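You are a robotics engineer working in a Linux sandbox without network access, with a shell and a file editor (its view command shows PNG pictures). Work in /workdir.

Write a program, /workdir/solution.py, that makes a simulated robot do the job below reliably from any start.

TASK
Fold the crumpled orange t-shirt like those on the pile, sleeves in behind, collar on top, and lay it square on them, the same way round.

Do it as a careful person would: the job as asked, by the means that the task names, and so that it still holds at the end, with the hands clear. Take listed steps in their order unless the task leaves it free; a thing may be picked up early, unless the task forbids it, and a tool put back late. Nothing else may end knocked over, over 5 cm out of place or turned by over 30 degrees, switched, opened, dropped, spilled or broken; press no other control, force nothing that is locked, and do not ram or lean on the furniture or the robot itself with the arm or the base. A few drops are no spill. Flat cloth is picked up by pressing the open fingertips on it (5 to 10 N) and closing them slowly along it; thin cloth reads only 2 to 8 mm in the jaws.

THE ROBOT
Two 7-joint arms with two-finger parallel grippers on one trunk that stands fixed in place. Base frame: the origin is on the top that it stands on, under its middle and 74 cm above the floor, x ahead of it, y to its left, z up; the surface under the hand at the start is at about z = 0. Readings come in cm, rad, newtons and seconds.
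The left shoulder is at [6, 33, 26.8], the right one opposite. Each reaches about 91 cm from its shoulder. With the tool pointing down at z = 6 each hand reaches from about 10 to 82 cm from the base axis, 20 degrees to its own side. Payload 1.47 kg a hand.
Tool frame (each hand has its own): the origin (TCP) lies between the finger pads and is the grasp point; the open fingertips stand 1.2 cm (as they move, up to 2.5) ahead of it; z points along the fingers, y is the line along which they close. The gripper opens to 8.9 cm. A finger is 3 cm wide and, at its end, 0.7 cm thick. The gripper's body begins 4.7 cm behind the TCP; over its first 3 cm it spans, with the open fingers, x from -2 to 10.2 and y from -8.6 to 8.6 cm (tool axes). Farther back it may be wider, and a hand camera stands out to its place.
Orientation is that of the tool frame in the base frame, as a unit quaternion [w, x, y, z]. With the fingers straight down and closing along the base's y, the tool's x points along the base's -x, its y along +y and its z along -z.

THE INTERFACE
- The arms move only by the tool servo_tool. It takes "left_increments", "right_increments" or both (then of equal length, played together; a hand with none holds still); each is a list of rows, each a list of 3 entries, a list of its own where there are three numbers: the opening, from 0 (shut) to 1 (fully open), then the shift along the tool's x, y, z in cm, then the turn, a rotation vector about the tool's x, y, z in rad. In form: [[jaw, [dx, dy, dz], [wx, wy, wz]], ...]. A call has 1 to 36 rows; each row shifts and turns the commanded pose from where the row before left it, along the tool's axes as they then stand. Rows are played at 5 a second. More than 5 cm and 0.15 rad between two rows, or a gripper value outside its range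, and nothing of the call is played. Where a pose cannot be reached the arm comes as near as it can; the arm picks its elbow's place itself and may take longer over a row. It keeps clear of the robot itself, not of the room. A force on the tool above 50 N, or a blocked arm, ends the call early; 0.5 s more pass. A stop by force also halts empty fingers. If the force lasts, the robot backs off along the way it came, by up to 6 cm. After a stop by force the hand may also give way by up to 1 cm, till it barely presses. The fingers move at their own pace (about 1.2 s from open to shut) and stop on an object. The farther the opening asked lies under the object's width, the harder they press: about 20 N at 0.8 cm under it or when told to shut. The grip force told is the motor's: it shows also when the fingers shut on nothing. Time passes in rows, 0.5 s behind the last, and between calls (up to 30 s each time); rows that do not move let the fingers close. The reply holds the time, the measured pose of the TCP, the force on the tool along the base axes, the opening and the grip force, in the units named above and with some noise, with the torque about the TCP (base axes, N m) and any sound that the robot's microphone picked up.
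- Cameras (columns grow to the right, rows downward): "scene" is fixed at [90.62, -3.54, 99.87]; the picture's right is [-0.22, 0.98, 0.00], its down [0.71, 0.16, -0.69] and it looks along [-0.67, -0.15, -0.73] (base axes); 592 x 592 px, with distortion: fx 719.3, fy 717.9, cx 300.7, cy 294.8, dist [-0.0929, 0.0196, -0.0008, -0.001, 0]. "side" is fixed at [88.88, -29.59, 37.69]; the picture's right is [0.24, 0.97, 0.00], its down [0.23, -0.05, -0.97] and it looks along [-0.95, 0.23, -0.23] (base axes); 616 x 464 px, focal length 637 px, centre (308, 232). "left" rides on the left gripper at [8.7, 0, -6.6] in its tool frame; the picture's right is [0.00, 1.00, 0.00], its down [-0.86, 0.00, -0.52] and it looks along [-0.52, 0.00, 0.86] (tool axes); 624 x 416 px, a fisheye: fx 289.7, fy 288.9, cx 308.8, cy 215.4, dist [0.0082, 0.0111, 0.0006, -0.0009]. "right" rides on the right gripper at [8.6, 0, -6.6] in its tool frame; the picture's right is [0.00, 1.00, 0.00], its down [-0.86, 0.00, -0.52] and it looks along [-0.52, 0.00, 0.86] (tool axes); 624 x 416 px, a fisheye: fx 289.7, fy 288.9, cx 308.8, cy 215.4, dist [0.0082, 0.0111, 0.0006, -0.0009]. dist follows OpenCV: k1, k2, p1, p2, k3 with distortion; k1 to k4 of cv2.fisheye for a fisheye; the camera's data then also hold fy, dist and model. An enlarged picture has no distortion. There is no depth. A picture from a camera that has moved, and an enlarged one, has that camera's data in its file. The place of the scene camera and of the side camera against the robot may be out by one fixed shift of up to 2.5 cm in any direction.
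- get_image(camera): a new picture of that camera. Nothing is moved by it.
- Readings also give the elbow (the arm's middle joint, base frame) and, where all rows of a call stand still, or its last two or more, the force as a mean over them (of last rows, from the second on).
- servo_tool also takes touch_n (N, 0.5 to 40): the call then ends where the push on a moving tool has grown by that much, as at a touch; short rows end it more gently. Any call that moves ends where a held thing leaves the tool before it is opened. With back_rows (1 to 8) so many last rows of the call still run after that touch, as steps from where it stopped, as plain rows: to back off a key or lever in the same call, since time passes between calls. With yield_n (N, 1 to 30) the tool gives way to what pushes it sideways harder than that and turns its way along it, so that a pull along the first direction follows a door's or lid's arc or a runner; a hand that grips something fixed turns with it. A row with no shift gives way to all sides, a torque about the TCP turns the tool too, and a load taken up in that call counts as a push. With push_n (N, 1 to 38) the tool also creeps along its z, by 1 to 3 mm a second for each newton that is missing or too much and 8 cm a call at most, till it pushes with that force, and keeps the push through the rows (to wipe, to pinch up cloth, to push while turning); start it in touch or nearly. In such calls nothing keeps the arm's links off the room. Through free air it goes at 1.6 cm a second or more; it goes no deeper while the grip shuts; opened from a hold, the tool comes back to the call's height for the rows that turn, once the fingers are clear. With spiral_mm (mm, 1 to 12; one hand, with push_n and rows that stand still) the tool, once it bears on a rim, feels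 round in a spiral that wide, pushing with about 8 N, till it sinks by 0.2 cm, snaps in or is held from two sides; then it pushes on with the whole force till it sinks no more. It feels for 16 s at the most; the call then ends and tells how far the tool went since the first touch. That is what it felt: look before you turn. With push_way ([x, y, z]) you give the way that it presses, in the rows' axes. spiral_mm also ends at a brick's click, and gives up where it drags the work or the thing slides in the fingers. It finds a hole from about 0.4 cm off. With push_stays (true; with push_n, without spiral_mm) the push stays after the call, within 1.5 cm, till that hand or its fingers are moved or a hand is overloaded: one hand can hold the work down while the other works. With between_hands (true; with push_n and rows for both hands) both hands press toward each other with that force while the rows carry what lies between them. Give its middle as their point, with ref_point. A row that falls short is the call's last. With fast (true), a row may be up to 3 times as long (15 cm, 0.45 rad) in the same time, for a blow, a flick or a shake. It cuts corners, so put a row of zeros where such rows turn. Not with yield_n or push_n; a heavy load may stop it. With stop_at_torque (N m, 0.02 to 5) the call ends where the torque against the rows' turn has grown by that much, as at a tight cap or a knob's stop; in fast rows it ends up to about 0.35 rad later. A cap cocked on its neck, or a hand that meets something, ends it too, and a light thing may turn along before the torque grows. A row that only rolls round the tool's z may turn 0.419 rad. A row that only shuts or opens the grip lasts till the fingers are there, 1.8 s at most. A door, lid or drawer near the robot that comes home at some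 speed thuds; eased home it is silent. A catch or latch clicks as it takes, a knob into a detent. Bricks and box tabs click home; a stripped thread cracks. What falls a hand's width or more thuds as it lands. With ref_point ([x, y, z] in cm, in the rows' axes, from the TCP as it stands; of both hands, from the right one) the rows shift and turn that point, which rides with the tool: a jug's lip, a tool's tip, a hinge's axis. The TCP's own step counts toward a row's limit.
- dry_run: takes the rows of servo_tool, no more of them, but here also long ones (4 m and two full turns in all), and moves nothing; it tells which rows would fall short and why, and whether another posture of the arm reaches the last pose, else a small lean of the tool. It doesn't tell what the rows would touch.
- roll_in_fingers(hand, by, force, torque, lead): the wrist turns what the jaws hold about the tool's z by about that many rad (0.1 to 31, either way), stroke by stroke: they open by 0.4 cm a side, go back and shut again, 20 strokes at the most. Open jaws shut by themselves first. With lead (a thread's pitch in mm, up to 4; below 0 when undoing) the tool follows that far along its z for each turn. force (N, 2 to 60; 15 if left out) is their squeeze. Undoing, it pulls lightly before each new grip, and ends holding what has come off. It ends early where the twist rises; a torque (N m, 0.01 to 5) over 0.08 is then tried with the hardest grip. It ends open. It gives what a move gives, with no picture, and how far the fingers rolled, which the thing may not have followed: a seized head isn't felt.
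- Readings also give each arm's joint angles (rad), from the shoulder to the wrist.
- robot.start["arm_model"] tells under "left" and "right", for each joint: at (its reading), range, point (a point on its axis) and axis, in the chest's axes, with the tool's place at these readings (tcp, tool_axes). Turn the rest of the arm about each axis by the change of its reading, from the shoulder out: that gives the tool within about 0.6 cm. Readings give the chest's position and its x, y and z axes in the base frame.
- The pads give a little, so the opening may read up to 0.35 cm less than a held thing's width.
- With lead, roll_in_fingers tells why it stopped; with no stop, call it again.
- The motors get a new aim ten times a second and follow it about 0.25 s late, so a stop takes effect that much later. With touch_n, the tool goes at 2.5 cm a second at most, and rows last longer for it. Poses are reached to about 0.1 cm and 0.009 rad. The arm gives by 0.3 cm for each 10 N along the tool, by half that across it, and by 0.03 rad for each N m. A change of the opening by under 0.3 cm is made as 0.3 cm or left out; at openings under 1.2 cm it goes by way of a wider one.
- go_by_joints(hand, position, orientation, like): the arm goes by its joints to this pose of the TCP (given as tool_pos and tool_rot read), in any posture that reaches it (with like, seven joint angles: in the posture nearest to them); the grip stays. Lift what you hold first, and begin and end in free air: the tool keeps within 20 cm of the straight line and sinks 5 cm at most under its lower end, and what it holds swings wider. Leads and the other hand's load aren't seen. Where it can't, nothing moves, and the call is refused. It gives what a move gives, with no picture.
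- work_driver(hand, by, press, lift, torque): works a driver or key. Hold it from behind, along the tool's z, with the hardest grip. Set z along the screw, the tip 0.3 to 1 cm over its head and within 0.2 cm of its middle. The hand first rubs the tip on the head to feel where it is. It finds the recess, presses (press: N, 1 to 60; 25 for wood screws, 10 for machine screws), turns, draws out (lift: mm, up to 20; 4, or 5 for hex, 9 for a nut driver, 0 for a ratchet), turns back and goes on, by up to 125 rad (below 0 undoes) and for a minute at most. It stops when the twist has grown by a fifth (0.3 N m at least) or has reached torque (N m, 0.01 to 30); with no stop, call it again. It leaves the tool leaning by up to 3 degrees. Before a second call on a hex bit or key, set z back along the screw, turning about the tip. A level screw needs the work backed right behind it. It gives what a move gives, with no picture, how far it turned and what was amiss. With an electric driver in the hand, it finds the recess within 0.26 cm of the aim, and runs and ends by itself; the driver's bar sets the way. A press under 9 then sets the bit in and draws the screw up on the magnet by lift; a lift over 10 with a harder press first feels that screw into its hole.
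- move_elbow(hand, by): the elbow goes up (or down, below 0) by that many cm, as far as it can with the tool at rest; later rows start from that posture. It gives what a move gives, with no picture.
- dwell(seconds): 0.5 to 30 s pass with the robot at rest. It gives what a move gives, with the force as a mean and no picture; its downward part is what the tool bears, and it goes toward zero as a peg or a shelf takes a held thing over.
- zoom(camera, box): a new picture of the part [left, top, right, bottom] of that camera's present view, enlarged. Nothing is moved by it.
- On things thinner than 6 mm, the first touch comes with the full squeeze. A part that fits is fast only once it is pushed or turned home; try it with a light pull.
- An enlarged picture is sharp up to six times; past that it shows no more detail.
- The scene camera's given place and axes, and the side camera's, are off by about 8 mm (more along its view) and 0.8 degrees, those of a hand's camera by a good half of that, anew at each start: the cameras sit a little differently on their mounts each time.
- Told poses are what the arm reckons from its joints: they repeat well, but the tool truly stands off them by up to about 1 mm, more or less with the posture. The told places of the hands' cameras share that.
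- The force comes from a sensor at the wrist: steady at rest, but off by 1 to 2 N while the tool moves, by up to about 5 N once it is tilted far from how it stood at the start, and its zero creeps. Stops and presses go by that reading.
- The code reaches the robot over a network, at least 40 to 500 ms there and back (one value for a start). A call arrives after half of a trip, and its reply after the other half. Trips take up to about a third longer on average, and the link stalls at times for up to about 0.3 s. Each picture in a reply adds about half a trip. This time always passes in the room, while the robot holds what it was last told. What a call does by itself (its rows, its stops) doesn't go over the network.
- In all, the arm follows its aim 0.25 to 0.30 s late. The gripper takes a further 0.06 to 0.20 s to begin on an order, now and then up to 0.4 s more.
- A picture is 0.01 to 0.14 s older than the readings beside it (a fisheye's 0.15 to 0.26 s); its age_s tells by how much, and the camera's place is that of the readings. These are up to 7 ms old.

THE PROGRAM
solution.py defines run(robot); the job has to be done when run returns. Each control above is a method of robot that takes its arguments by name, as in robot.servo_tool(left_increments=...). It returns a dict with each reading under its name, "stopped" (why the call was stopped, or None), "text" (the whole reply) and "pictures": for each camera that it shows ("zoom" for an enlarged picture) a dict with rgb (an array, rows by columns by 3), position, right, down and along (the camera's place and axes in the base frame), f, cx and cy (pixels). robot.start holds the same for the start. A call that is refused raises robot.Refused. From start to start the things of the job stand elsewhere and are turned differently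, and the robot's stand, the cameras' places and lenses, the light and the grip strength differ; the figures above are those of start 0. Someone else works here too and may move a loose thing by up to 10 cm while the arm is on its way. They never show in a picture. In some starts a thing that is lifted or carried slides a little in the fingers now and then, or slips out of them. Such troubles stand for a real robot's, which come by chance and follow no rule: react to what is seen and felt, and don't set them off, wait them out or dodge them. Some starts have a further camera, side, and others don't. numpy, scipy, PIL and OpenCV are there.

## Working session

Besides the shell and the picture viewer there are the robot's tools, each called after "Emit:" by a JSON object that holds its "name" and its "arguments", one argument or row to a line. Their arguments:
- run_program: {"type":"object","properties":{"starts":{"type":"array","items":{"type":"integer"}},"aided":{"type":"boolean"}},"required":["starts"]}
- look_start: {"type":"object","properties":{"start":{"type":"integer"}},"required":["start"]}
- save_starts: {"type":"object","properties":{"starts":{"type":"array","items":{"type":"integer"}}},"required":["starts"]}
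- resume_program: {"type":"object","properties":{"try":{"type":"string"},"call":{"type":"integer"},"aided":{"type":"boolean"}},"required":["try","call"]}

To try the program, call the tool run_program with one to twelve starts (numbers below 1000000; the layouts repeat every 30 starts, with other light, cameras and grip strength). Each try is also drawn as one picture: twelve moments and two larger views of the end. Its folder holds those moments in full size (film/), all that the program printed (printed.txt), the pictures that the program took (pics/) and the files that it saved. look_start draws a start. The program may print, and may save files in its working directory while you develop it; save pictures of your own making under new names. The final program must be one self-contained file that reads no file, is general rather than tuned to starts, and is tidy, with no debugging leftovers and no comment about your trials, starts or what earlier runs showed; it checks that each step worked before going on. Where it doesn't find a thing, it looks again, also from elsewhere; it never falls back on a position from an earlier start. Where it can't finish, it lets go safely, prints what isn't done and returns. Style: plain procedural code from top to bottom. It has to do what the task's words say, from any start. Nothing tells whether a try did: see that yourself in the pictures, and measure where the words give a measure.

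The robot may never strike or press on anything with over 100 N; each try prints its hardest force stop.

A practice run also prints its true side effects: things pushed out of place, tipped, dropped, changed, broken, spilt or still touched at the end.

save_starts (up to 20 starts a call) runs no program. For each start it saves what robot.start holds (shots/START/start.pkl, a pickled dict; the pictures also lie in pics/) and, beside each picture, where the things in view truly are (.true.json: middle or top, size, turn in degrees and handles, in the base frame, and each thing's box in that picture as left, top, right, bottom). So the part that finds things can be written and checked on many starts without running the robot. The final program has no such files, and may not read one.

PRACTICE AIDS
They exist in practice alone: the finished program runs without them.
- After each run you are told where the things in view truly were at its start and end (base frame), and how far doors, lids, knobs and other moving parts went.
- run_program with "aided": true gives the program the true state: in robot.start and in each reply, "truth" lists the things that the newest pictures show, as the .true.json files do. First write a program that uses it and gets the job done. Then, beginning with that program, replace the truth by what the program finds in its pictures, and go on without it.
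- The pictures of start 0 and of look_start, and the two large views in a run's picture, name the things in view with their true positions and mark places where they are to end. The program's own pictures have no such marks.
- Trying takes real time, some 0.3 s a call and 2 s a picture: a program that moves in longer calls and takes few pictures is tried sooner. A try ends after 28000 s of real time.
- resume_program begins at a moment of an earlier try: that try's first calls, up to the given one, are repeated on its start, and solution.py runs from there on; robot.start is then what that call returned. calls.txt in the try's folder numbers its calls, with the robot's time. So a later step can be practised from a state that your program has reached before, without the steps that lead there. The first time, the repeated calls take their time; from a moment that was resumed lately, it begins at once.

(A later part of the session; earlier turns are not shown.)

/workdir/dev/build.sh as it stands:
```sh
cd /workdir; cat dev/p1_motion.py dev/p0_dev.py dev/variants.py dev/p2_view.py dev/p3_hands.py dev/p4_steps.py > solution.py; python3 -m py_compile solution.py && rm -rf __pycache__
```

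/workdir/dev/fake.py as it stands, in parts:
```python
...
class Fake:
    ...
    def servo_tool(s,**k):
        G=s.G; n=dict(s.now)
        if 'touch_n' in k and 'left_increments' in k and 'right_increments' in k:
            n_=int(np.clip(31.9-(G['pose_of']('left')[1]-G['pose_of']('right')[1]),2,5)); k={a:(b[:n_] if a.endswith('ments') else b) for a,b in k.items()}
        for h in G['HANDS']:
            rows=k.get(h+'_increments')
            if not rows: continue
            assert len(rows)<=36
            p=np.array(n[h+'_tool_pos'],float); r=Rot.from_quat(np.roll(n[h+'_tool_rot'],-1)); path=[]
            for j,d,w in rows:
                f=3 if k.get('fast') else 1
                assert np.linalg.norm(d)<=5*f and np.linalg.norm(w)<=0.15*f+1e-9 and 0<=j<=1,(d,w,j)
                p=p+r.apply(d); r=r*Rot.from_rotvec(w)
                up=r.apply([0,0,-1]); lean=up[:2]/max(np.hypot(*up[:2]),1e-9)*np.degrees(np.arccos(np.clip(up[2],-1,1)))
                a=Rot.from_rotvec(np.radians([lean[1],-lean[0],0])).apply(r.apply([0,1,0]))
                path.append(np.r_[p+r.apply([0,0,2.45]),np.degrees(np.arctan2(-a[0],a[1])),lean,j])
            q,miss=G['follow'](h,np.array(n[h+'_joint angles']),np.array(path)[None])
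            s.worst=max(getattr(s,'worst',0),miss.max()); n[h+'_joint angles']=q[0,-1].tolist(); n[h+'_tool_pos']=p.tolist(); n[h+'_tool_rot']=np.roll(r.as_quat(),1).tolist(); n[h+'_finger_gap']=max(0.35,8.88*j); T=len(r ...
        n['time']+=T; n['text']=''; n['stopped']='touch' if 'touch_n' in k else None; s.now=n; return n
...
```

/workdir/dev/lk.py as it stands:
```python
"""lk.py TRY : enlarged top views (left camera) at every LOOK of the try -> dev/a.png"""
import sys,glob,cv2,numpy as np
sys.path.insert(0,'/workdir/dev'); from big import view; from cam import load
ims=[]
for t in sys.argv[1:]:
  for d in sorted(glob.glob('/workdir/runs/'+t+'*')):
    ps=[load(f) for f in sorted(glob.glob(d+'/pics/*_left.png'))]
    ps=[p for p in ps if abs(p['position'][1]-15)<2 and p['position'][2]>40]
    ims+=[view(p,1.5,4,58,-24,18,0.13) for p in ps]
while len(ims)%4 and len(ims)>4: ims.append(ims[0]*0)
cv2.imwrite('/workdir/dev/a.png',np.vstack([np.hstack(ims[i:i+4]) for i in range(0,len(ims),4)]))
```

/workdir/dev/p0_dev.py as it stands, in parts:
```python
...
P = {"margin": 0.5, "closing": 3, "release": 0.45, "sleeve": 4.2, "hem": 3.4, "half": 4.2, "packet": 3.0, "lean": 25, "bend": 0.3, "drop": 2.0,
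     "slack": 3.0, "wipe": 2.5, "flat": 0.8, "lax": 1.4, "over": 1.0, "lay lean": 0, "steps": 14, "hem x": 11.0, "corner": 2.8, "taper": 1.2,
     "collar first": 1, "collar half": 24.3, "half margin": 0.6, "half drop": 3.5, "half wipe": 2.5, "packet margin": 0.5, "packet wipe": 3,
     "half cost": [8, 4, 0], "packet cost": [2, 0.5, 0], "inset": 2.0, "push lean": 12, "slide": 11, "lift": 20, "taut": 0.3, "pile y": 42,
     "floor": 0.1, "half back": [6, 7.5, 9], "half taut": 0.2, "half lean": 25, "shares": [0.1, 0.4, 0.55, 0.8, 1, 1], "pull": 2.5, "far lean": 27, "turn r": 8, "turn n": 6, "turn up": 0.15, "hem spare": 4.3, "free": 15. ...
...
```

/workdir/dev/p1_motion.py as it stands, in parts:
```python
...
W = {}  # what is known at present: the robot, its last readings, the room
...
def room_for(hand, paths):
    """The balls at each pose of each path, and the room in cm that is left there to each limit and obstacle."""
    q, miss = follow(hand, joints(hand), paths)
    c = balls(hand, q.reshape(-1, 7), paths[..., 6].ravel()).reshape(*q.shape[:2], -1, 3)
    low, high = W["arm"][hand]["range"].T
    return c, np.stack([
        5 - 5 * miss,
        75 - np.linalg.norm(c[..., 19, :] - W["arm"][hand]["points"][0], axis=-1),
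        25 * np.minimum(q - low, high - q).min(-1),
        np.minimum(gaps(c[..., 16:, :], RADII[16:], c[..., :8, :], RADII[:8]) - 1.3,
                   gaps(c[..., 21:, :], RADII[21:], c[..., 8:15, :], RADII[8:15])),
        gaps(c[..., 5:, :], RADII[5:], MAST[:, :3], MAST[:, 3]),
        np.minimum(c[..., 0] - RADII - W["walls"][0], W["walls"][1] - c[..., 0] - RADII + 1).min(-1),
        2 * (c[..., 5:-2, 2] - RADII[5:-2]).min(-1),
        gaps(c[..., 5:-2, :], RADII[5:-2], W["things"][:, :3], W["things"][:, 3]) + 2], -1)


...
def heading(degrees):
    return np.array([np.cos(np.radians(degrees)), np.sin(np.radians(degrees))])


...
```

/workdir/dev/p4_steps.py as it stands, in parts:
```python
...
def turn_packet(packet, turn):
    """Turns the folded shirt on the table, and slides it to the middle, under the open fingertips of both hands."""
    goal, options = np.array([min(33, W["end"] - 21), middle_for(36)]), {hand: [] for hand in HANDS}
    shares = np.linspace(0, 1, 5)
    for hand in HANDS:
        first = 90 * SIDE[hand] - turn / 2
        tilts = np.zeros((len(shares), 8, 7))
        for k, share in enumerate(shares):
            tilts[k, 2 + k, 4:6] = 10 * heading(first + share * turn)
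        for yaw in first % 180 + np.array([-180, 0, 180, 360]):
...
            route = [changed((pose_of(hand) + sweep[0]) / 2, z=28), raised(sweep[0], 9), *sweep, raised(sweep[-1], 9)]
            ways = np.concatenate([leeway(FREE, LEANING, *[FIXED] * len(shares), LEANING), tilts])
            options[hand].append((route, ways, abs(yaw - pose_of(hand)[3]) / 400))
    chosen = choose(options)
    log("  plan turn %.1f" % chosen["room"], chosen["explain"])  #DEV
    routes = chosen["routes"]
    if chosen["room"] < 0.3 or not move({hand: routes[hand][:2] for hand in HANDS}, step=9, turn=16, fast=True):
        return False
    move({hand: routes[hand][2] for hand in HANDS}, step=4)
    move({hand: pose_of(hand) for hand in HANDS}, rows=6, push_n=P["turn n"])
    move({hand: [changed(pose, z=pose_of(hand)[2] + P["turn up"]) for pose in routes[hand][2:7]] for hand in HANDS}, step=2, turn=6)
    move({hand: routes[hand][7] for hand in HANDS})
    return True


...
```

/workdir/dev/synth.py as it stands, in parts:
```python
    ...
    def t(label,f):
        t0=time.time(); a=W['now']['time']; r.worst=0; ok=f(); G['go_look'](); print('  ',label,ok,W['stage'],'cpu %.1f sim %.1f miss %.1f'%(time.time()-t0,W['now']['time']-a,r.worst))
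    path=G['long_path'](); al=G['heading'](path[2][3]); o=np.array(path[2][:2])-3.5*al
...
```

```bash
cd /workdir; cut -c1-330 runs/028_start27/log.txt | sed 's/ q\[[^]]*\]//g' | grep -v "back " | head -60; python3 dev/lk.py 028
```

```text
[230.5    8]     l [36.0, 15.0, 43.5, 0.1, 16.0, 0.0] g8.87 F[-0.1, -0.6, -0.2] r [36.1, -15.0, 43.5, 360.1, 16.0, -0.1] g8.87 F[0.0, 0.4, 0.4]
[230.5   13] LOOK 1 halved area 502 print 0 call 104 {'middle': [25.82, -1.29], 'along': [-0.09, 1.0], 'width': 22.01, 'length': 25.82, 'fill': 0.88} {'own_corners': [[20.4, 2.0, 2.2], [19.7, -6.4, 1.5], [27.2, -10.5, 1.9], [24.7, 5.3, 1.1]], 'neck': [15.9, -1.4, 0.2], 'top_z': 5.3, 'lies_open': 0.28, 'centre': [26.0, -1.4, 1.8]
[230.5   14]   plan turn 1.8 it3 bend 21.0 Rself 1.8@2 Rwalls 2.2@1
[236.2   20]     l [31.4, 4.5, 11.4, 46.0, 21.7, 15.9] g7.89 F[-0.5, -0.6, -0.2] r [20.1, -7.1, 11.4, 225.4, 15.3, -32.0] g7.89 F[0.0, 0.9, 0.3]
[238.3   30]     l [31.4, 4.3, 2.4, 45.3, 27.8, 28.8] g7.89 F[-0.9, -0.4, 0.3] r [20.3, -7.0, 2.4, 226.1, -2.4, -2.9] g7.89 F[-0.4, 0.0, -0.1]
[240.4   52]     l [30.8, 3.7, 1.3, 45.3, 27.8, 28.6] g7.92 F[-0.5, 0.2, 2.3] r [20.3, -6.9, 1.3, 226.1, -2.4, -2.9] g7.89 F[-0.2, 0.4, 0.9]
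[246.4  119]     l [24.4, 5.7, 1.3, 134.3, -14.0, 13.6] g7.89 F[-0.1, 0.9, -0.1] r [35.6, -5.8, 1.4, 314.1, 18.2, -18.6] g7.89 F[-0.4, 0.4, 0.5]
[247.6  130]     l [24.4, 5.7, 1.3, 134.3, -13.8, 13.7] g7.89 F[-0.1, 0.8, -0.1] r [35.5, -5.8, 4.8, 314.1, 19.8, -20.4] g7.89 F[0.4, 0.8, 0.3]
[247.6  130]     !! left hand out of reach, approached as far as the arm can: row 1 (row 1: the arm can't take that pose from this posture; short by 3.5 cm and 0.122 rad)
[251.2  156]     l [28.9, 43.1, 21.3, 134.1, -2.6, 2.7] g7.89 F[0.0, 0.0, 0.0] r [35.7, -7.8, 15.8, 323.5, 18.8, -16.7] g8.21 F[0.3, 0.1, 0.5]
[251.2  156]     !! left hand out of reach, approached as far as the arm can: row 5 (row 5: joint 6, 7 at its end (1 is at the shoulder); short by 1.3 cm and 0.0 rad)
[253.5  161]     l [36.0, 19.9, 24.0, 134.2, -0.5, -0.0] g7.89 F[0.1, 0.0, 0.0] r [35.8, -9.5, 18.0, 332.8, 18.4, -12.2] g8.47 F[0.2, 0.6, 0.1]
[254.9  163]     l [36.1, 20.0, 24.0, 134.4, -0.0, -0.1] g7.89 F[-0.1, -0.1, 0.0] r [35.9, -10.9, 18.0, 339.4, 17.6, -9.2] g8.47 F[-0.1, 0.5, 0.2]
[262.0  178] LOOK 2 halved area 500 print 0 call 116 {'middle': [29.88, -1.21], 'along': [-1.0, 0.02], 'width': 22.1, 'length': 26.05, 'fill': 0.87} {'own_corners': [[25.5, -5.7, 2.1], [33.7, -8.0, 1.5], [39.0, -1.0, 1.8], [23.0, -1.1, 1.0]], 'neck': [29.0, -10.9, 0.2], 'top_z': 4.4, 'lies_open': 0.28, 'centre': [29.8, -0.7, 1.5
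[262.0  179]   plan turn 2.3 it5 bend 13.8 
[267.7  185]     l [35.7, 4.5, 11.4, 43.1, 20.6, 21.6] g7.89 F[-0.8, -0.3, 0.0] r [24.2, -6.8, 11.3, 223.6, 5.6, -26.3] g7.89 F[-0.4, 0.5, 0.4]
[269.3  192]     l [35.7, 4.2, 2.4, 43.5, 27.4, 25.7] g7.89 F[-1.1, -0.4, 0.3] r [24.0, -6.7, 2.4, 223.2, -5.2, -5.3] g7.89 F[0.2, -0.1, 0.2]
[271.5  214]     l [35.1, 3.6, 1.4, 43.5, 27.3, 25.8] g7.92 F[-0.3, 0.5, 3.2] r [24.1, -6.6, 1.3, 223.2, -5.3, -5.4] g7.89 F[-0.2, 0.2, 0.9]
[276.7  281]     l [24.4, 5.7, 1.4, 134.3, -12.8, 13.0] g7.89 F[0.0, 0.8, 0.0] r [35.8, -5.6, 1.5, 316.6, 20.3, -19.3] g7.89 F[-0.4, 0.7, 0.3]
[276.7  281]     !! left hand out of reach, approached as far as the arm can: row 21 (row 21: the arm would meet the robot's body; short by 0.3 cm and 0.035 rad)
[279.2  297]     l [24.3, 5.6, 11.3, 136.5, -2.1, 27.6] g7.89 F[-0.7, 0.4, -0.3] r [35.9, -5.5, 11.4, 316.5, 19.3, -19.1] g7.89 F[0.1, 0.5, 0.3]
[282.7  302]     l [35.9, 15.0, 43.5, 0.2, 16.1, 0.3] g8.87 F[-0.2, -0.4, -0.1] r [36.0, -15.0, 43.5, 360.0, 15.6, 0.0] g8.87 F[-0.1, -0.1, 0.2]
[282.7  308] LOOK 3 halved area 501 print 0 call 124 {'middle': [30.52, 0.1], 'along': [0.02, 1.0], 'width': 21.96, 'length': 26.04, 'fill': 0.88} {'own_corners': [[34.5, -4.2, 2.1], [36.8, 3.9, 1.5], [29.7, 9.1, 1.8], [29.9, -6.8, 1.0]], 'neck': [39.9, -0.6, 0.2], 'top_z': 3.9, 'lies_open': 0.29, 'centre': [29.5, 0.0, 1.4]}
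```

View /workdir/dev/a.png

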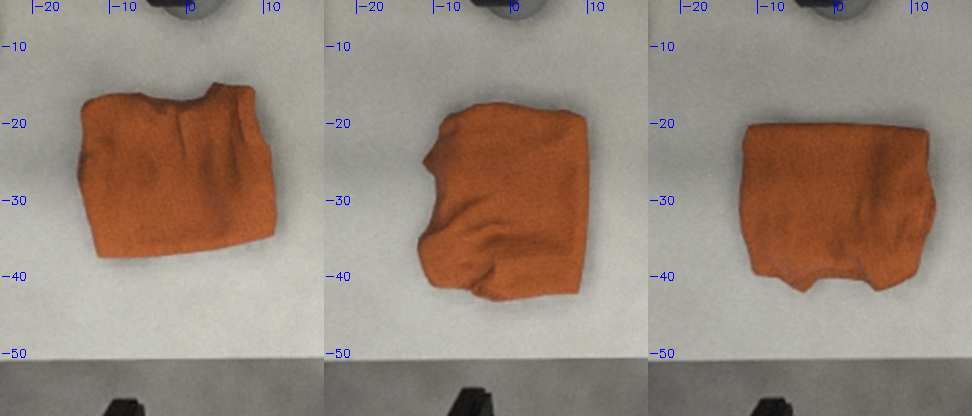

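```bash
cd /workdir; grep -A3 "^\[246.4\|^\[276.7" runs/028_start27/log.txt | cut -c1-330 | head -12
```

```text
[246.4  119]     l [24.4, 5.7, 1.3, 134.3, -14.0, 13.6] g7.89 F[-0.1, 0.9, -0.1] q[1.4, 0.05, -0.04, 2.74, 1.91, -0.19, -1.39] r [35.6, -5.8, 1.4, 314.1, 18.2, -18.6] g7.89 F[-0.4, 0.4, 0.5] q[0.33, 0.24, 0.21, 2.39, 0.61, 0.73, -2.31]
[247.6  130]     l [24.4, 5.7, 1.3, 134.3, -13.8, 13.7] g7.89 F[-0.1, 0.8, -0.1] q[1.4, 0.05, -0.04, 2.74, 1.91, -0.19, -1.39] r [35.5, -5.8, 4.8, 314.1, 19.8, -20.4] g7.89 F[0.4, 0.8, 0.3] q[0.3, 0.17, 0.21, 2.38, 0.61, 0.84, -2.3]
[247.6  130]     !! left hand out of reach, approached as far as the arm can: row 1 (row 1: the arm can't take that pose from this posture; short by 3.5 cm and 0.122 rad)
[247.6  130]   back -53.9 it0 bend 0.0 Ljoints -53.9@2 Lself -0.9@2
--
[276.7  281]     l [24.4, 5.7, 1.4, 134.3, -12.8, 13.0] g7.89 F[0.0, 0.8, 0.0] q[0.29, -0.12, 0.96, 2.97, 0.74, -0.07, -0.27] r [35.8, -5.6, 1.5, 316.6, 20.3, -19.3] g7.89 F[-0.4, 0.7, 0.3] q[0.29, 0.27, 0.23, 2.35, 0.6, 0.77, -2.35]
[276.7  281]     !! left hand out of reach, approached as far as the arm can: row 21 (row 21: the arm would meet the robot's body; short by 0.3 cm and 0.035 rad)
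[279.2  297]     l [24.3, 5.6, 11.3, 136.5, -2.1, 27.6] g7.89 F[-0.7, 0.4, -0.3] q[0.6, -0.63, 0.34, 2.97, 0.97, 0.56, -0.64] r [35.9, -5.5, 11.4, 316.5, 19.3, -19.1] g7.89 F[0.1, 0.5, 0.3] q[0.27, 0.03, 0.23, 2.32, 0.54, 1.01, -2.22]
[279.2  297]   back 2.5 it0 bend 0.0 
[282.7  302]     l [35.9, 15.0, 43.5, 0.2, 16.1, 0.3] g8.87 F[-0.2, -0.4, -0.1] q[0.7, -0.1, -0.24, 1.45, 0.12, 2.04, -2.63] r [36.0, -15.0, 43.5, 360.0, 15.6, 0.0] g8.87 F[-0.1, -0.1, 0.2] q[0.28, -0.1, 0.15, 1.45, 0.14, 2.04, -2.67]
```

```bash
cd /workdir; echo > dev/variants.py; python3 - <<'E'
def sub(f,a,b,n=1):
    s=open(f).read(); assert a in s,(f,a); open(f,'w').write(s.replace(a,b,n))
p='dev/p4_steps.py'; m='dev/p1_motion.py'; h='dev/p3_hands.py'
sub('dev/fake.py',"s.worst=max(getattr(s,'worst',0),miss.max());","s.worst=max(getattr(s,'worst',0),miss.max()); s.q6=min(getattr(s,'q6',9),q[0,:,5].min()); s.sw=max(getattr(s,'sw',0),abs(q[0,:,2]).max());")
sub('dev/synth.py',"r.worst=0; ok=f(); G['go_look'](); print('  ',label,ok,W['stage'],'cpu %.1f sim %.1f miss %.1f'%(time.time()-t0,W['now']['time']-a,r.worst))","r.worst=0; r.q6=9; r.sw=0; ok=f(); G['go_look'](); print('  ',label,ok,W['stage'],'cpu %.1f sim %.1f miss %.1f q6 %.2f q3 %.1f'%(time.time()-t0,W['now']['time']-a,r.worst,r.q6,r.sw))")
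sub(p,'''            sweep = [np.r_[(1 - share) * packet["middle"] + share * goal + P["turn r"] * heading(first + share * turn), 2.4,
                           yaw + share * turn, 18 * heading(first + share * turn), 0.9] for share in shares]
''','''            sweep = []
            for share in shares:
                out = heading(first + share * turn)
                place = (1 - share) * packet["middle"] + share * goal + P["turn r"] * out
                sweep.append(np.r_[place, 2.4, yaw + share * turn, (13 + 22 * out[0]) * out, 0.9])
''')
sub(p,'min(33, W["end"] - 21)','min(34, W["end"] - 21)')
E
sh dev/build.sh; f(){ grep -v "hems\|flat?\|first fold" | awk '{ if ($0 ~ /plan/) { if ($0 ~ /@/) print } else print }' | cut -c1-150; }; python3 dev/synth.py fprt A32 B53 B58 2>&1 | f
```

```text
A32 (np.float64(-45.0), np.float64(20.5))
   fold0 False one side cpu 0.9 sim 16.3 miss 0.5 q6 -0.10 q3 1.8
   fold1 False both sides cpu 0.6 sim 15.5 miss 0.0 q6 -0.04 q3 2.4
   fold2 False halved cpu 0.7 sim 20.8 miss 0.0 q6 0.32 q3 2.3
None
   place6 True halved cpu 1.2 sim 24.7 miss 0.0 q6 0.43 q3 1.0
   place10 True halved cpu 0.9 sim 24.7 miss 0.0 q6 0.34 q3 1.4
   relay None open cpu 1.2 sim 22.2 miss 0.0 q6 0.61 q3 1.0
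   T None open cpu 0.9 sim 25.0 miss 0.0 q6 0.47 q3 0.9
        plan on -22.0 it1 bend 2.2 Rjoints -22.0@2 Rself 1.4@4 Rmast 1.7@3 Rwalls -5.6@4
   turn None open cpu 1.3 sim 28.2 miss 0.0 q6 0.47 q3 1.1
   repick None open cpu 1.2 sim 23.0 miss 0.0 q6 0.62 q3 1.8
   turn None open cpu 1.8 sim 27.2 miss 0.0 q6 0.60 q3 1.8
   repick None open cpu 0.9 sim 22.4 miss 0.0 q6 0.55 q3 1.8
B53 (np.float64(-45.0), np.float64(22.45))
   fold0 False one side cpu 0.7 sim 16.7 miss 0.0 q6 -0.02 q3 2.4
   fold1 False both sides cpu 0.7 sim 16.9 miss 0.0 q6 -0.06 q3 2.5
        plan ['left', 'right'] room -0.4 cost 11.5 it1 bend 2.0 Lwalls -0.4@3 Rself 1.4@9 Rwalls -0.2@2 tilts [17, 12]
        plan ['left', 'right'] room 1.7 cost 8.5 it2 bend 5.4 Lwalls 1.7@3 Rwalls 2.1@2 tilts [20, 16]
        back -11.5 it0 bend 0.0 Ljoints -11.5@2 Lself 1.5@2 Lwalls -2.6@2
        back -11.5 it0 bend 0.0 Ljoints -11.5@2 Lself 1.5@2 Lwalls -2.6@2
        back -11.5 it0 bend 0.0 Ljoints -11.5@2 Lself 1.5@2 Lwalls -2.6@2
   fold2 False halved cpu 5.7 sim 22.2 miss 0.0 q6 -1.12 q3 2.1
[ 28.7 -42. ]
   out None halved cpu 2.5 sim 32.3 miss 0.0 q6 1.10 q3 1.8
[ 28.7 -42. ]
   turn90 True halved cpu 0.7 sim 18.0 miss 0.1 q6 0.27 q3 1.6
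   turn-90 True halved cpu 0.7 sim 17.6 miss 0.0 q6 0.32 q3 2.1
   turn90 True halved cpu 0.6 sim 17.6 miss 0.0 q6 0.32 q3 1.3
   turn-90 True halved cpu 0.6 sim 17.8 miss 0.0 q6 0.33 q3 1.6
   place0 True halved cpu 1.0 sim 23.9 miss 0.0 q6 0.29 q3 1.4
   place15 True halved cpu 1.2 sim 23.9 miss 0.0 q6 0.21 q3 1.5
   place-15 True halved cpu 1.1 sim 25.5 miss 0.0 q6 0.22 q3 1.4
   back None halved cpu 1.1 sim 33.9 miss 0.0 q6 0.30 q3 0.6
[  4.3 -57.1]
   relay None open cpu 1.2 sim 25.2 miss 0.0 q6 0.86 q3 1.5
        plan ['left', 'right'] room 0.2 cost 11.7 it1 bend 2.4 Lwalls 0.2@2 Rwalls 0.2@2 tilts [0, 0]
   T None open cpu 4.4 sim 26.4 miss 0.0 q6 0.06 q3 1.1
        plan ['left', 'right'] room 0.2 cost 11.7 it1 bend 2.4 Lwalls 0.2@2 Rwalls 0.2@2 tilts [0, 0]
        plan on -42.8 it0 bend 0.0 Ljoints -42.8@2 Rwalls -0.2@2 = -0.3@3
        plan on -34.9 it0 bend 0.0 Lwalls -0.7@2 Rjoints -34.9@2 Rself 0.1@4 Rmast 0.2@3
   turn None open cpu 4.6 sim 26.4 miss 0.0 q6 0.03 q3 1.1
NO TURN
        plan on 1.0 it6 bend 28.9 Ljoints 1.0@2 Lmast 1.1@2
        plan release 1.9 it4 bend 0.7 Ljoints 1.9@0
   turn None open cpu 2.6 sim 28.6 miss 0.0 q6 -0.21 q3 3.0
   repick None open cpu 1.0 sim 22.2 miss 0.0 q6 0.48 q3 1.8
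B58 (np.float64(-40.5), np.float64(26.2))
   fold0 False one side cpu 0.6 sim 15.9 miss 0.0 q6 -0.13 q3 2.3
   fold1 False both sides cpu 0.6 sim 15.7 miss 0.0 q6 -0.12 q3 2.3
   fold2 False halved cpu 1.0 sim 20.6 miss 0.0 q6 -0.04 q3 2.3
[ 31. -42.]
   out None halved cpu 1.3 sim 32.5 miss 0.0 q6 0.94 q3 1.8
[ 31. -42.]
   turn90 True halved cpu 0.5 sim 14.2 miss 0.0 q6 0.21 q3 1.0
   turn-90 True halved cpu 0.5 sim 17.6 miss 0.0 q6 0.34 q3 1.5
   turn90 True halved cpu 0.5 sim 17.6 miss 0.0 q6 0.34 q3 1.5
   turn-90 True halved cpu 0.5 sim 14.2 miss 0.0 q6 0.22 q3 0.7
   place0 True halved cpu 0.9 sim 24.7 miss 0.0 q6 0.29 q3 1.4
   place15 True halved cpu 1.1 sim 25.1 miss 0.0 q6 0.21 q3 1.3
        plan ['left', 'right'] room 1.9 cost 2.9 it4 bend 4.2 = 1.9@9 tilts [1, 1]
   place-15 True halved cpu 2.3 sim 24.7 miss 0.0 q6 -0.21 q3 2.2
   back None halved cpu 0.7 sim 32.7 miss 0.0 q6 0.30 q3 0.5
[  9.3 -52.1]
   relay None open cpu 1.1 sim 25.4 miss 0.0 q6 0.72 q3 1.5
   T None open cpu 0.9 sim 20.6 miss 0.0 q6 0.52 q3 0.5
   turn None open cpu 1.3 sim 25.8 miss 0.0 q6 0.47 q3 0.9
   repick None open cpu 1.0 sim 23.4 miss 0.0 q6 0.43 q3 1.2
        plan on 0.1 it6 bend 21.9 Ljoints 0.1@2 Lmast 0.6@2
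   turn None open cpu 2.0 sim 28.6 miss 0.0 q6 0.37 q3 2.3
   repick None open cpu 1.0 sim 23.2 miss 0.2 q6 0.45 q3 1.9
```

```bash
cd /workdir; python3 - <<'E'
def sub(f,a,b,n=1):
    s=open(f).read(); assert a in s,(f,a); open(f,'w').write(s.replace(a,b,n))
m='dev/p1_motion.py'
sub(m,'''        25 * np.minimum(q - low, high - q).min(-1),
''','''        np.minimum(25 * np.minimum(q - low, high - q).min(-1), 0.3 + 8 * q[..., 5]),
''')
E
sh dev/build.sh; f(){ grep -v "hems\|flat?\|first fold" | awk '{ if ($0 ~ /plan/) { if ($0 ~ /@/) print } else print }' | cut -c1-150; }; python3 dev/synth.py fprt A32 A42 B53 B58 B63 2>&1 | f
```

```text
A32 (np.float64(-45.0), np.float64(20.5))
   fold0 False one side cpu 0.8 sim 16.1 miss 0.0 q6 0.32 q3 1.2
   fold1 False both sides cpu 0.7 sim 15.5 miss 0.0 q6 0.32 q3 1.2
   fold2 False halved cpu 0.7 sim 21.0 miss 0.0 q6 0.33 q3 2.2
None
   place6 True halved cpu 1.0 sim 24.7 miss 0.0 q6 0.43 q3 1.0
   place10 True halved cpu 0.8 sim 24.7 miss 0.0 q6 0.34 q3 1.4
   relay None open cpu 1.1 sim 22.2 miss 0.0 q6 0.61 q3 1.0
   T None open cpu 0.8 sim 25.0 miss 0.0 q6 0.47 q3 0.9
        plan on -22.0 it1 bend 2.2 Rjoints -22.0@2 Rself 1.4@4 Rmast 1.7@3 Rwalls -5.6@4
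   turn None open cpu 1.2 sim 28.2 miss 0.0 q6 0.47 q3 1.1
   repick None open cpu 1.1 sim 23.0 miss 0.0 q6 0.62 q3 1.8
   turn None open cpu 1.8 sim 27.2 miss 0.0 q6 0.60 q3 1.8
   repick None open cpu 0.9 sim 22.4 miss 0.0 q6 0.55 q3 1.8
A42 (np.float64(-45.0), np.float64(30.5))
   fold0 False one side cpu 0.8 sim 15.9 miss 0.1 q6 0.32 q3 2.4
   fold1 False both sides cpu 0.9 sim 17.1 miss 0.0 q6 0.31 q3 2.5
   fold2 False halved cpu 0.9 sim 20.8 miss 0.0 q6 0.28 q3 2.3
None
   place6 True halved cpu 1.1 sim 24.9 miss 0.0 q6 0.55 q3 1.0
   place10 True halved cpu 1.1 sim 25.3 miss 0.0 q6 0.42 q3 1.3
   relay None open cpu 1.2 sim 22.8 miss 0.0 q6 0.69 q3 0.9
   T None open cpu 0.8 sim 25.0 miss 0.0 q6 0.50 q3 1.1
        plan on -25.4 it0 bend 0.0 Rjoints -25.4@2 Rself 0.6@4 Rwalls -1.5@4
   turn None open cpu 1.2 sim 28.2 miss 0.0 q6 0.49 q3 1.2
   repick None open cpu 1.0 sim 22.4 miss 0.0 q6 0.60 q3 1.7
        plan on -0.2 it3 bend 5.8 Rwalls 1.7@3 = -0.2@3
   turn None open cpu 2.1 sim 28.2 miss 0.0 q6 0.54 q3 1.9
   repick None open cpu 1.2 sim 23.0 miss 0.0 q6 0.71 q3 1.0
B53 (np.float64(-45.0), np.float64(22.45))
   fold0 False one side cpu 1.2 sim 17.1 miss 0.0 q6 0.31 q3 0.9
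   fold1 False both sides cpu 1.1 sim 16.9 miss 0.0 q6 0.32 q3 1.1
        plan ['left', 'right'] room 0.7 cost 11.2 it3 bend 10.4 Ljoints 1.3@3 Lwalls 1.3@4 Rjoints 0.7@3 Rwalls 1.2@2 = 1.9@5 tilts [21, 12]
        plan ['left', 'right'] room 1.1 cost 10.5 it1 bend 3.1 Ljoints 1.1@3 Lwalls 1.1@0 Rjoints 1.2@3 Rwalls 1.9@2 tilts [10, 8]
        plan carry 1.9 it3 bend 3.2 Rjoints 1.9@0
   fold2 False halved cpu 8.5 sim 22.4 miss 0.1 q6 0.18 q3 2.2
[ 28.7 -42. ]
   out None halved cpu 1.3 sim 33.9 miss 0.0 q6 0.22 q3 1.9
[ 28.7 -42. ]
   turn90 True halved cpu 0.7 sim 18.0 miss 0.0 q6 0.27 q3 1.5
   turn-90 True halved cpu 0.7 sim 17.6 miss 0.0 q6 0.33 q3 2.1
   turn90 True halved cpu 0.7 sim 17.6 miss 0.0 q6 0.33 q3 1.3
   turn-90 True halved cpu 0.6 sim 17.8 miss 0.0 q6 0.33 q3 1.6
   place0 True halved cpu 1.1 sim 23.9 miss 0.0 q6 0.30 q3 1.4
        plan ['left', 'right'] room 2.1 cost 2.1 it1 bend 1.0 Ljoints 2.1@3 tilts [0, 0]
   place15 True halved cpu 1.8 sim 23.9 miss 0.0 q6 0.21 q3 1.4
   place-15 True halved cpu 1.4 sim 25.5 miss 0.0 q6 0.25 q3 1.4
   back None halved cpu 1.1 sim 33.9 miss 0.0 q6 0.30 q3 0.6
[  4.3 -57.1]
   relay None open cpu 1.1 sim 25.2 miss 0.0 q6 0.86 q3 1.5
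        plan ['left', 'right'] room 0.2 cost 11.7 it1 bend 2.4 Lwalls 0.2@2 Rwalls 0.2@2 tilts [0, 0]
        plan ['left', 'right'] room 2.2 cost 9.7 it5 bend 8.7 Lwalls 2.2@2 tilts [19, 20]
        plan ['left', 'right'] room 1.4 cost 12.8 it7 bend 16.8 Ljoints 1.5@2 Lwalls 1.4@2 Rjoints 2.2@3 tilts [25, 10]
   T None open cpu 6.8 sim 27.4 miss 0.2 q6 0.32 q3 2.4
        plan ['left', 'right'] room 0.2 cost 11.7 it1 bend 2.4 Lwalls 0.2@2 Rwalls 0.2@2 tilts [0, 0]
        plan ['left', 'right'] room 1.8 cost 9.8 it1 bend 2.1 Lwalls 1.8@2 Rwalls 1.8@2 tilts [12, 13]
        plan ['left', 'right'] room 2.0 cost 11.6 it7 bend 16.0 Ljoints 2.0@2 Rwalls 2.2@2 tilts [31, 10]
        plan on -31.0 it0 bend 0.0 Ljoints -31.0@2 Lmast -5.5@3 Rwalls -0.2@2 = -0.9@3
        plan on -31.5 it0 bend 0.0 Lwalls -0.7@2 Rjoints -31.5@2 Rself 0.1@4 Rmast -2.3@3
   turn None open cpu 6.5 sim 26.4 miss 0.6 q6 0.26 q3 1.5
NO TURN
        plan on 1.7 it4 bend 9.2 Lwalls 1.7@4 Rself 2.1@4
        plan on 1.0 it6 bend 28.9 Ljoints 1.0@2 Lmast 1.1@2
        plan release 1.7 it0 bend 0.0 Lwalls 1.7@6 Rmast 2.2@0 = 1.9@5
   turn None open cpu 2.7 sim 30.2 miss 0.0 q6 0.26 q3 2.3
   repick None open cpu 1.1 sim 23.2 miss 0.0 q6 0.48 q3 1.7
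B58 (np.float64(-40.5), np.float64(26.2))
   fold0 False one side cpu 0.8 sim 17.1 miss 0.3 q6 0.30 q3 1.4
   fold1 False both sides cpu 0.8 sim 17.1 miss 0.0 q6 0.31 q3 1.3
        plan ['left', 'right'] room 2.1 cost 6.7 it2 bend 4.6 Rjoints 2.1@3 tilts [10, 9]
   fold2 False halved cpu 1.8 sim 20.8 miss 0.0 q6 0.08 q3 2.7
[ 31. -42.]
   out None halved cpu 1.3 sim 32.5 miss 0.0 q6 0.94 q3 1.8
[ 31. -42.]
   turn90 True halved cpu 0.5 sim 14.2 miss 0.0 q6 0.27 q3 1.0
   turn-90 True halved cpu 0.5 sim 17.6 miss 0.0 q6 0.34 q3 1.5
   turn90 True halved cpu 0.5 sim 17.6 miss 0.0 q6 0.34 q3 2.1
   turn-90 True halved cpu 0.5 sim 14.2 miss 0.0 q6 0.28 q3 0.7
   place0 True halved cpu 0.9 sim 24.7 miss 0.0 q6 0.30 q3 1.3
   place15 True halved cpu 1.2 sim 24.9 miss 0.0 q6 0.23 q3 1.7
   place-15 True halved cpu 1.4 sim 25.3 miss 0.0 q6 0.25 q3 1.4
   back None halved cpu 0.7 sim 32.7 miss 0.0 q6 0.30 q3 0.5
[  9.3 -52.1]
   relay None open cpu 1.1 sim 25.4 miss 0.0 q6 0.72 q3 1.5
   T None open cpu 0.9 sim 20.6 miss 0.0 q6 0.52 q3 0.5
   turn None open cpu 1.3 sim 25.8 miss 0.0 q6 0.47 q3 0.9
   repick None open cpu 1.1 sim 23.4 miss 0.0 q6 0.43 q3 1.2
        plan on 0.1 it6 bend 21.9 Ljoints 0.1@2 Lmast 0.6@2
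   turn None open cpu 2.1 sim 28.6 miss 0.0 q6 0.37 q3 2.3
   repick None open cpu 1.1 sim 23.2 miss 0.2 q6 0.45 q3 1.9
B63 (np.float64(-45.0), np.float64(21.2))
   fold0 False one side cpu 0.7 sim 17.1 miss 0.0 q6 0.31 q3 1.0
   fold1 False both sides cpu 0.7 sim 16.9 miss 0.0 q6 0.32 q3 0.7
   fold2 False halved cpu 0.9 sim 20.8 miss 0.0 q6 0.37 q3 2.3
[ 31. -42.]
   out None halved cpu 0.7 sim 30.1 miss 0.0 q6 0.30 q3 1.7
[ 31. -42.]
   turn90 True halved cpu 0.5 sim 14.2 miss 0.0 q6 0.27 q3 1.0
   turn-90 True halved cpu 0.5 sim 17.6 miss 0.0 q6 0.34 q3 1.5
   turn90 True halved cpu 0.5 sim 17.6 miss 0.0 q6 0.34 q3 2.1
   turn-90 True halved cpu 0.5 sim 14.2 miss 0.0 q6 0.28 q3 0.7
   place0 True halved cpu 0.9 sim 24.7 miss 0.0 q6 0.30 q3 1.3
   place15 True halved cpu 2.3 sim 25.1 miss 0.0 q6 0.26 q3 1.7
   place-15 True halved cpu 1.4 sim 25.3 miss 0.0 q6 0.25 q3 1.4
   back None halved cpu 0.5 sim 28.3 miss 0.0 q6 0.27 q3 0.4
[ 14.3 -57.1]
   relay None open cpu 1.0 sim 22.2 miss 0.0 q6 0.63 q3 1.1
   T None open cpu 0.8 sim 24.8 miss 0.0 q6 0.50 q3 1.1
        plan on -26.5 it0 bend 0.0 Rjoints -26.5@2 Rself 1.3@4
   turn None open cpu 1.1 sim 28.0 miss 0.0 q6 0.47 q3 0.9
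   repick None open cpu 0.8 sim 23.2 miss 0.0 q6 0.67 q3 1.7
   turn None open cpu 1.7 sim 28.0 miss 0.0 q6 0.58 q3 1.6
   repick None open cpu 0.7 sim 22.2 miss 0.0 q6 0.46 q3 1.9
```

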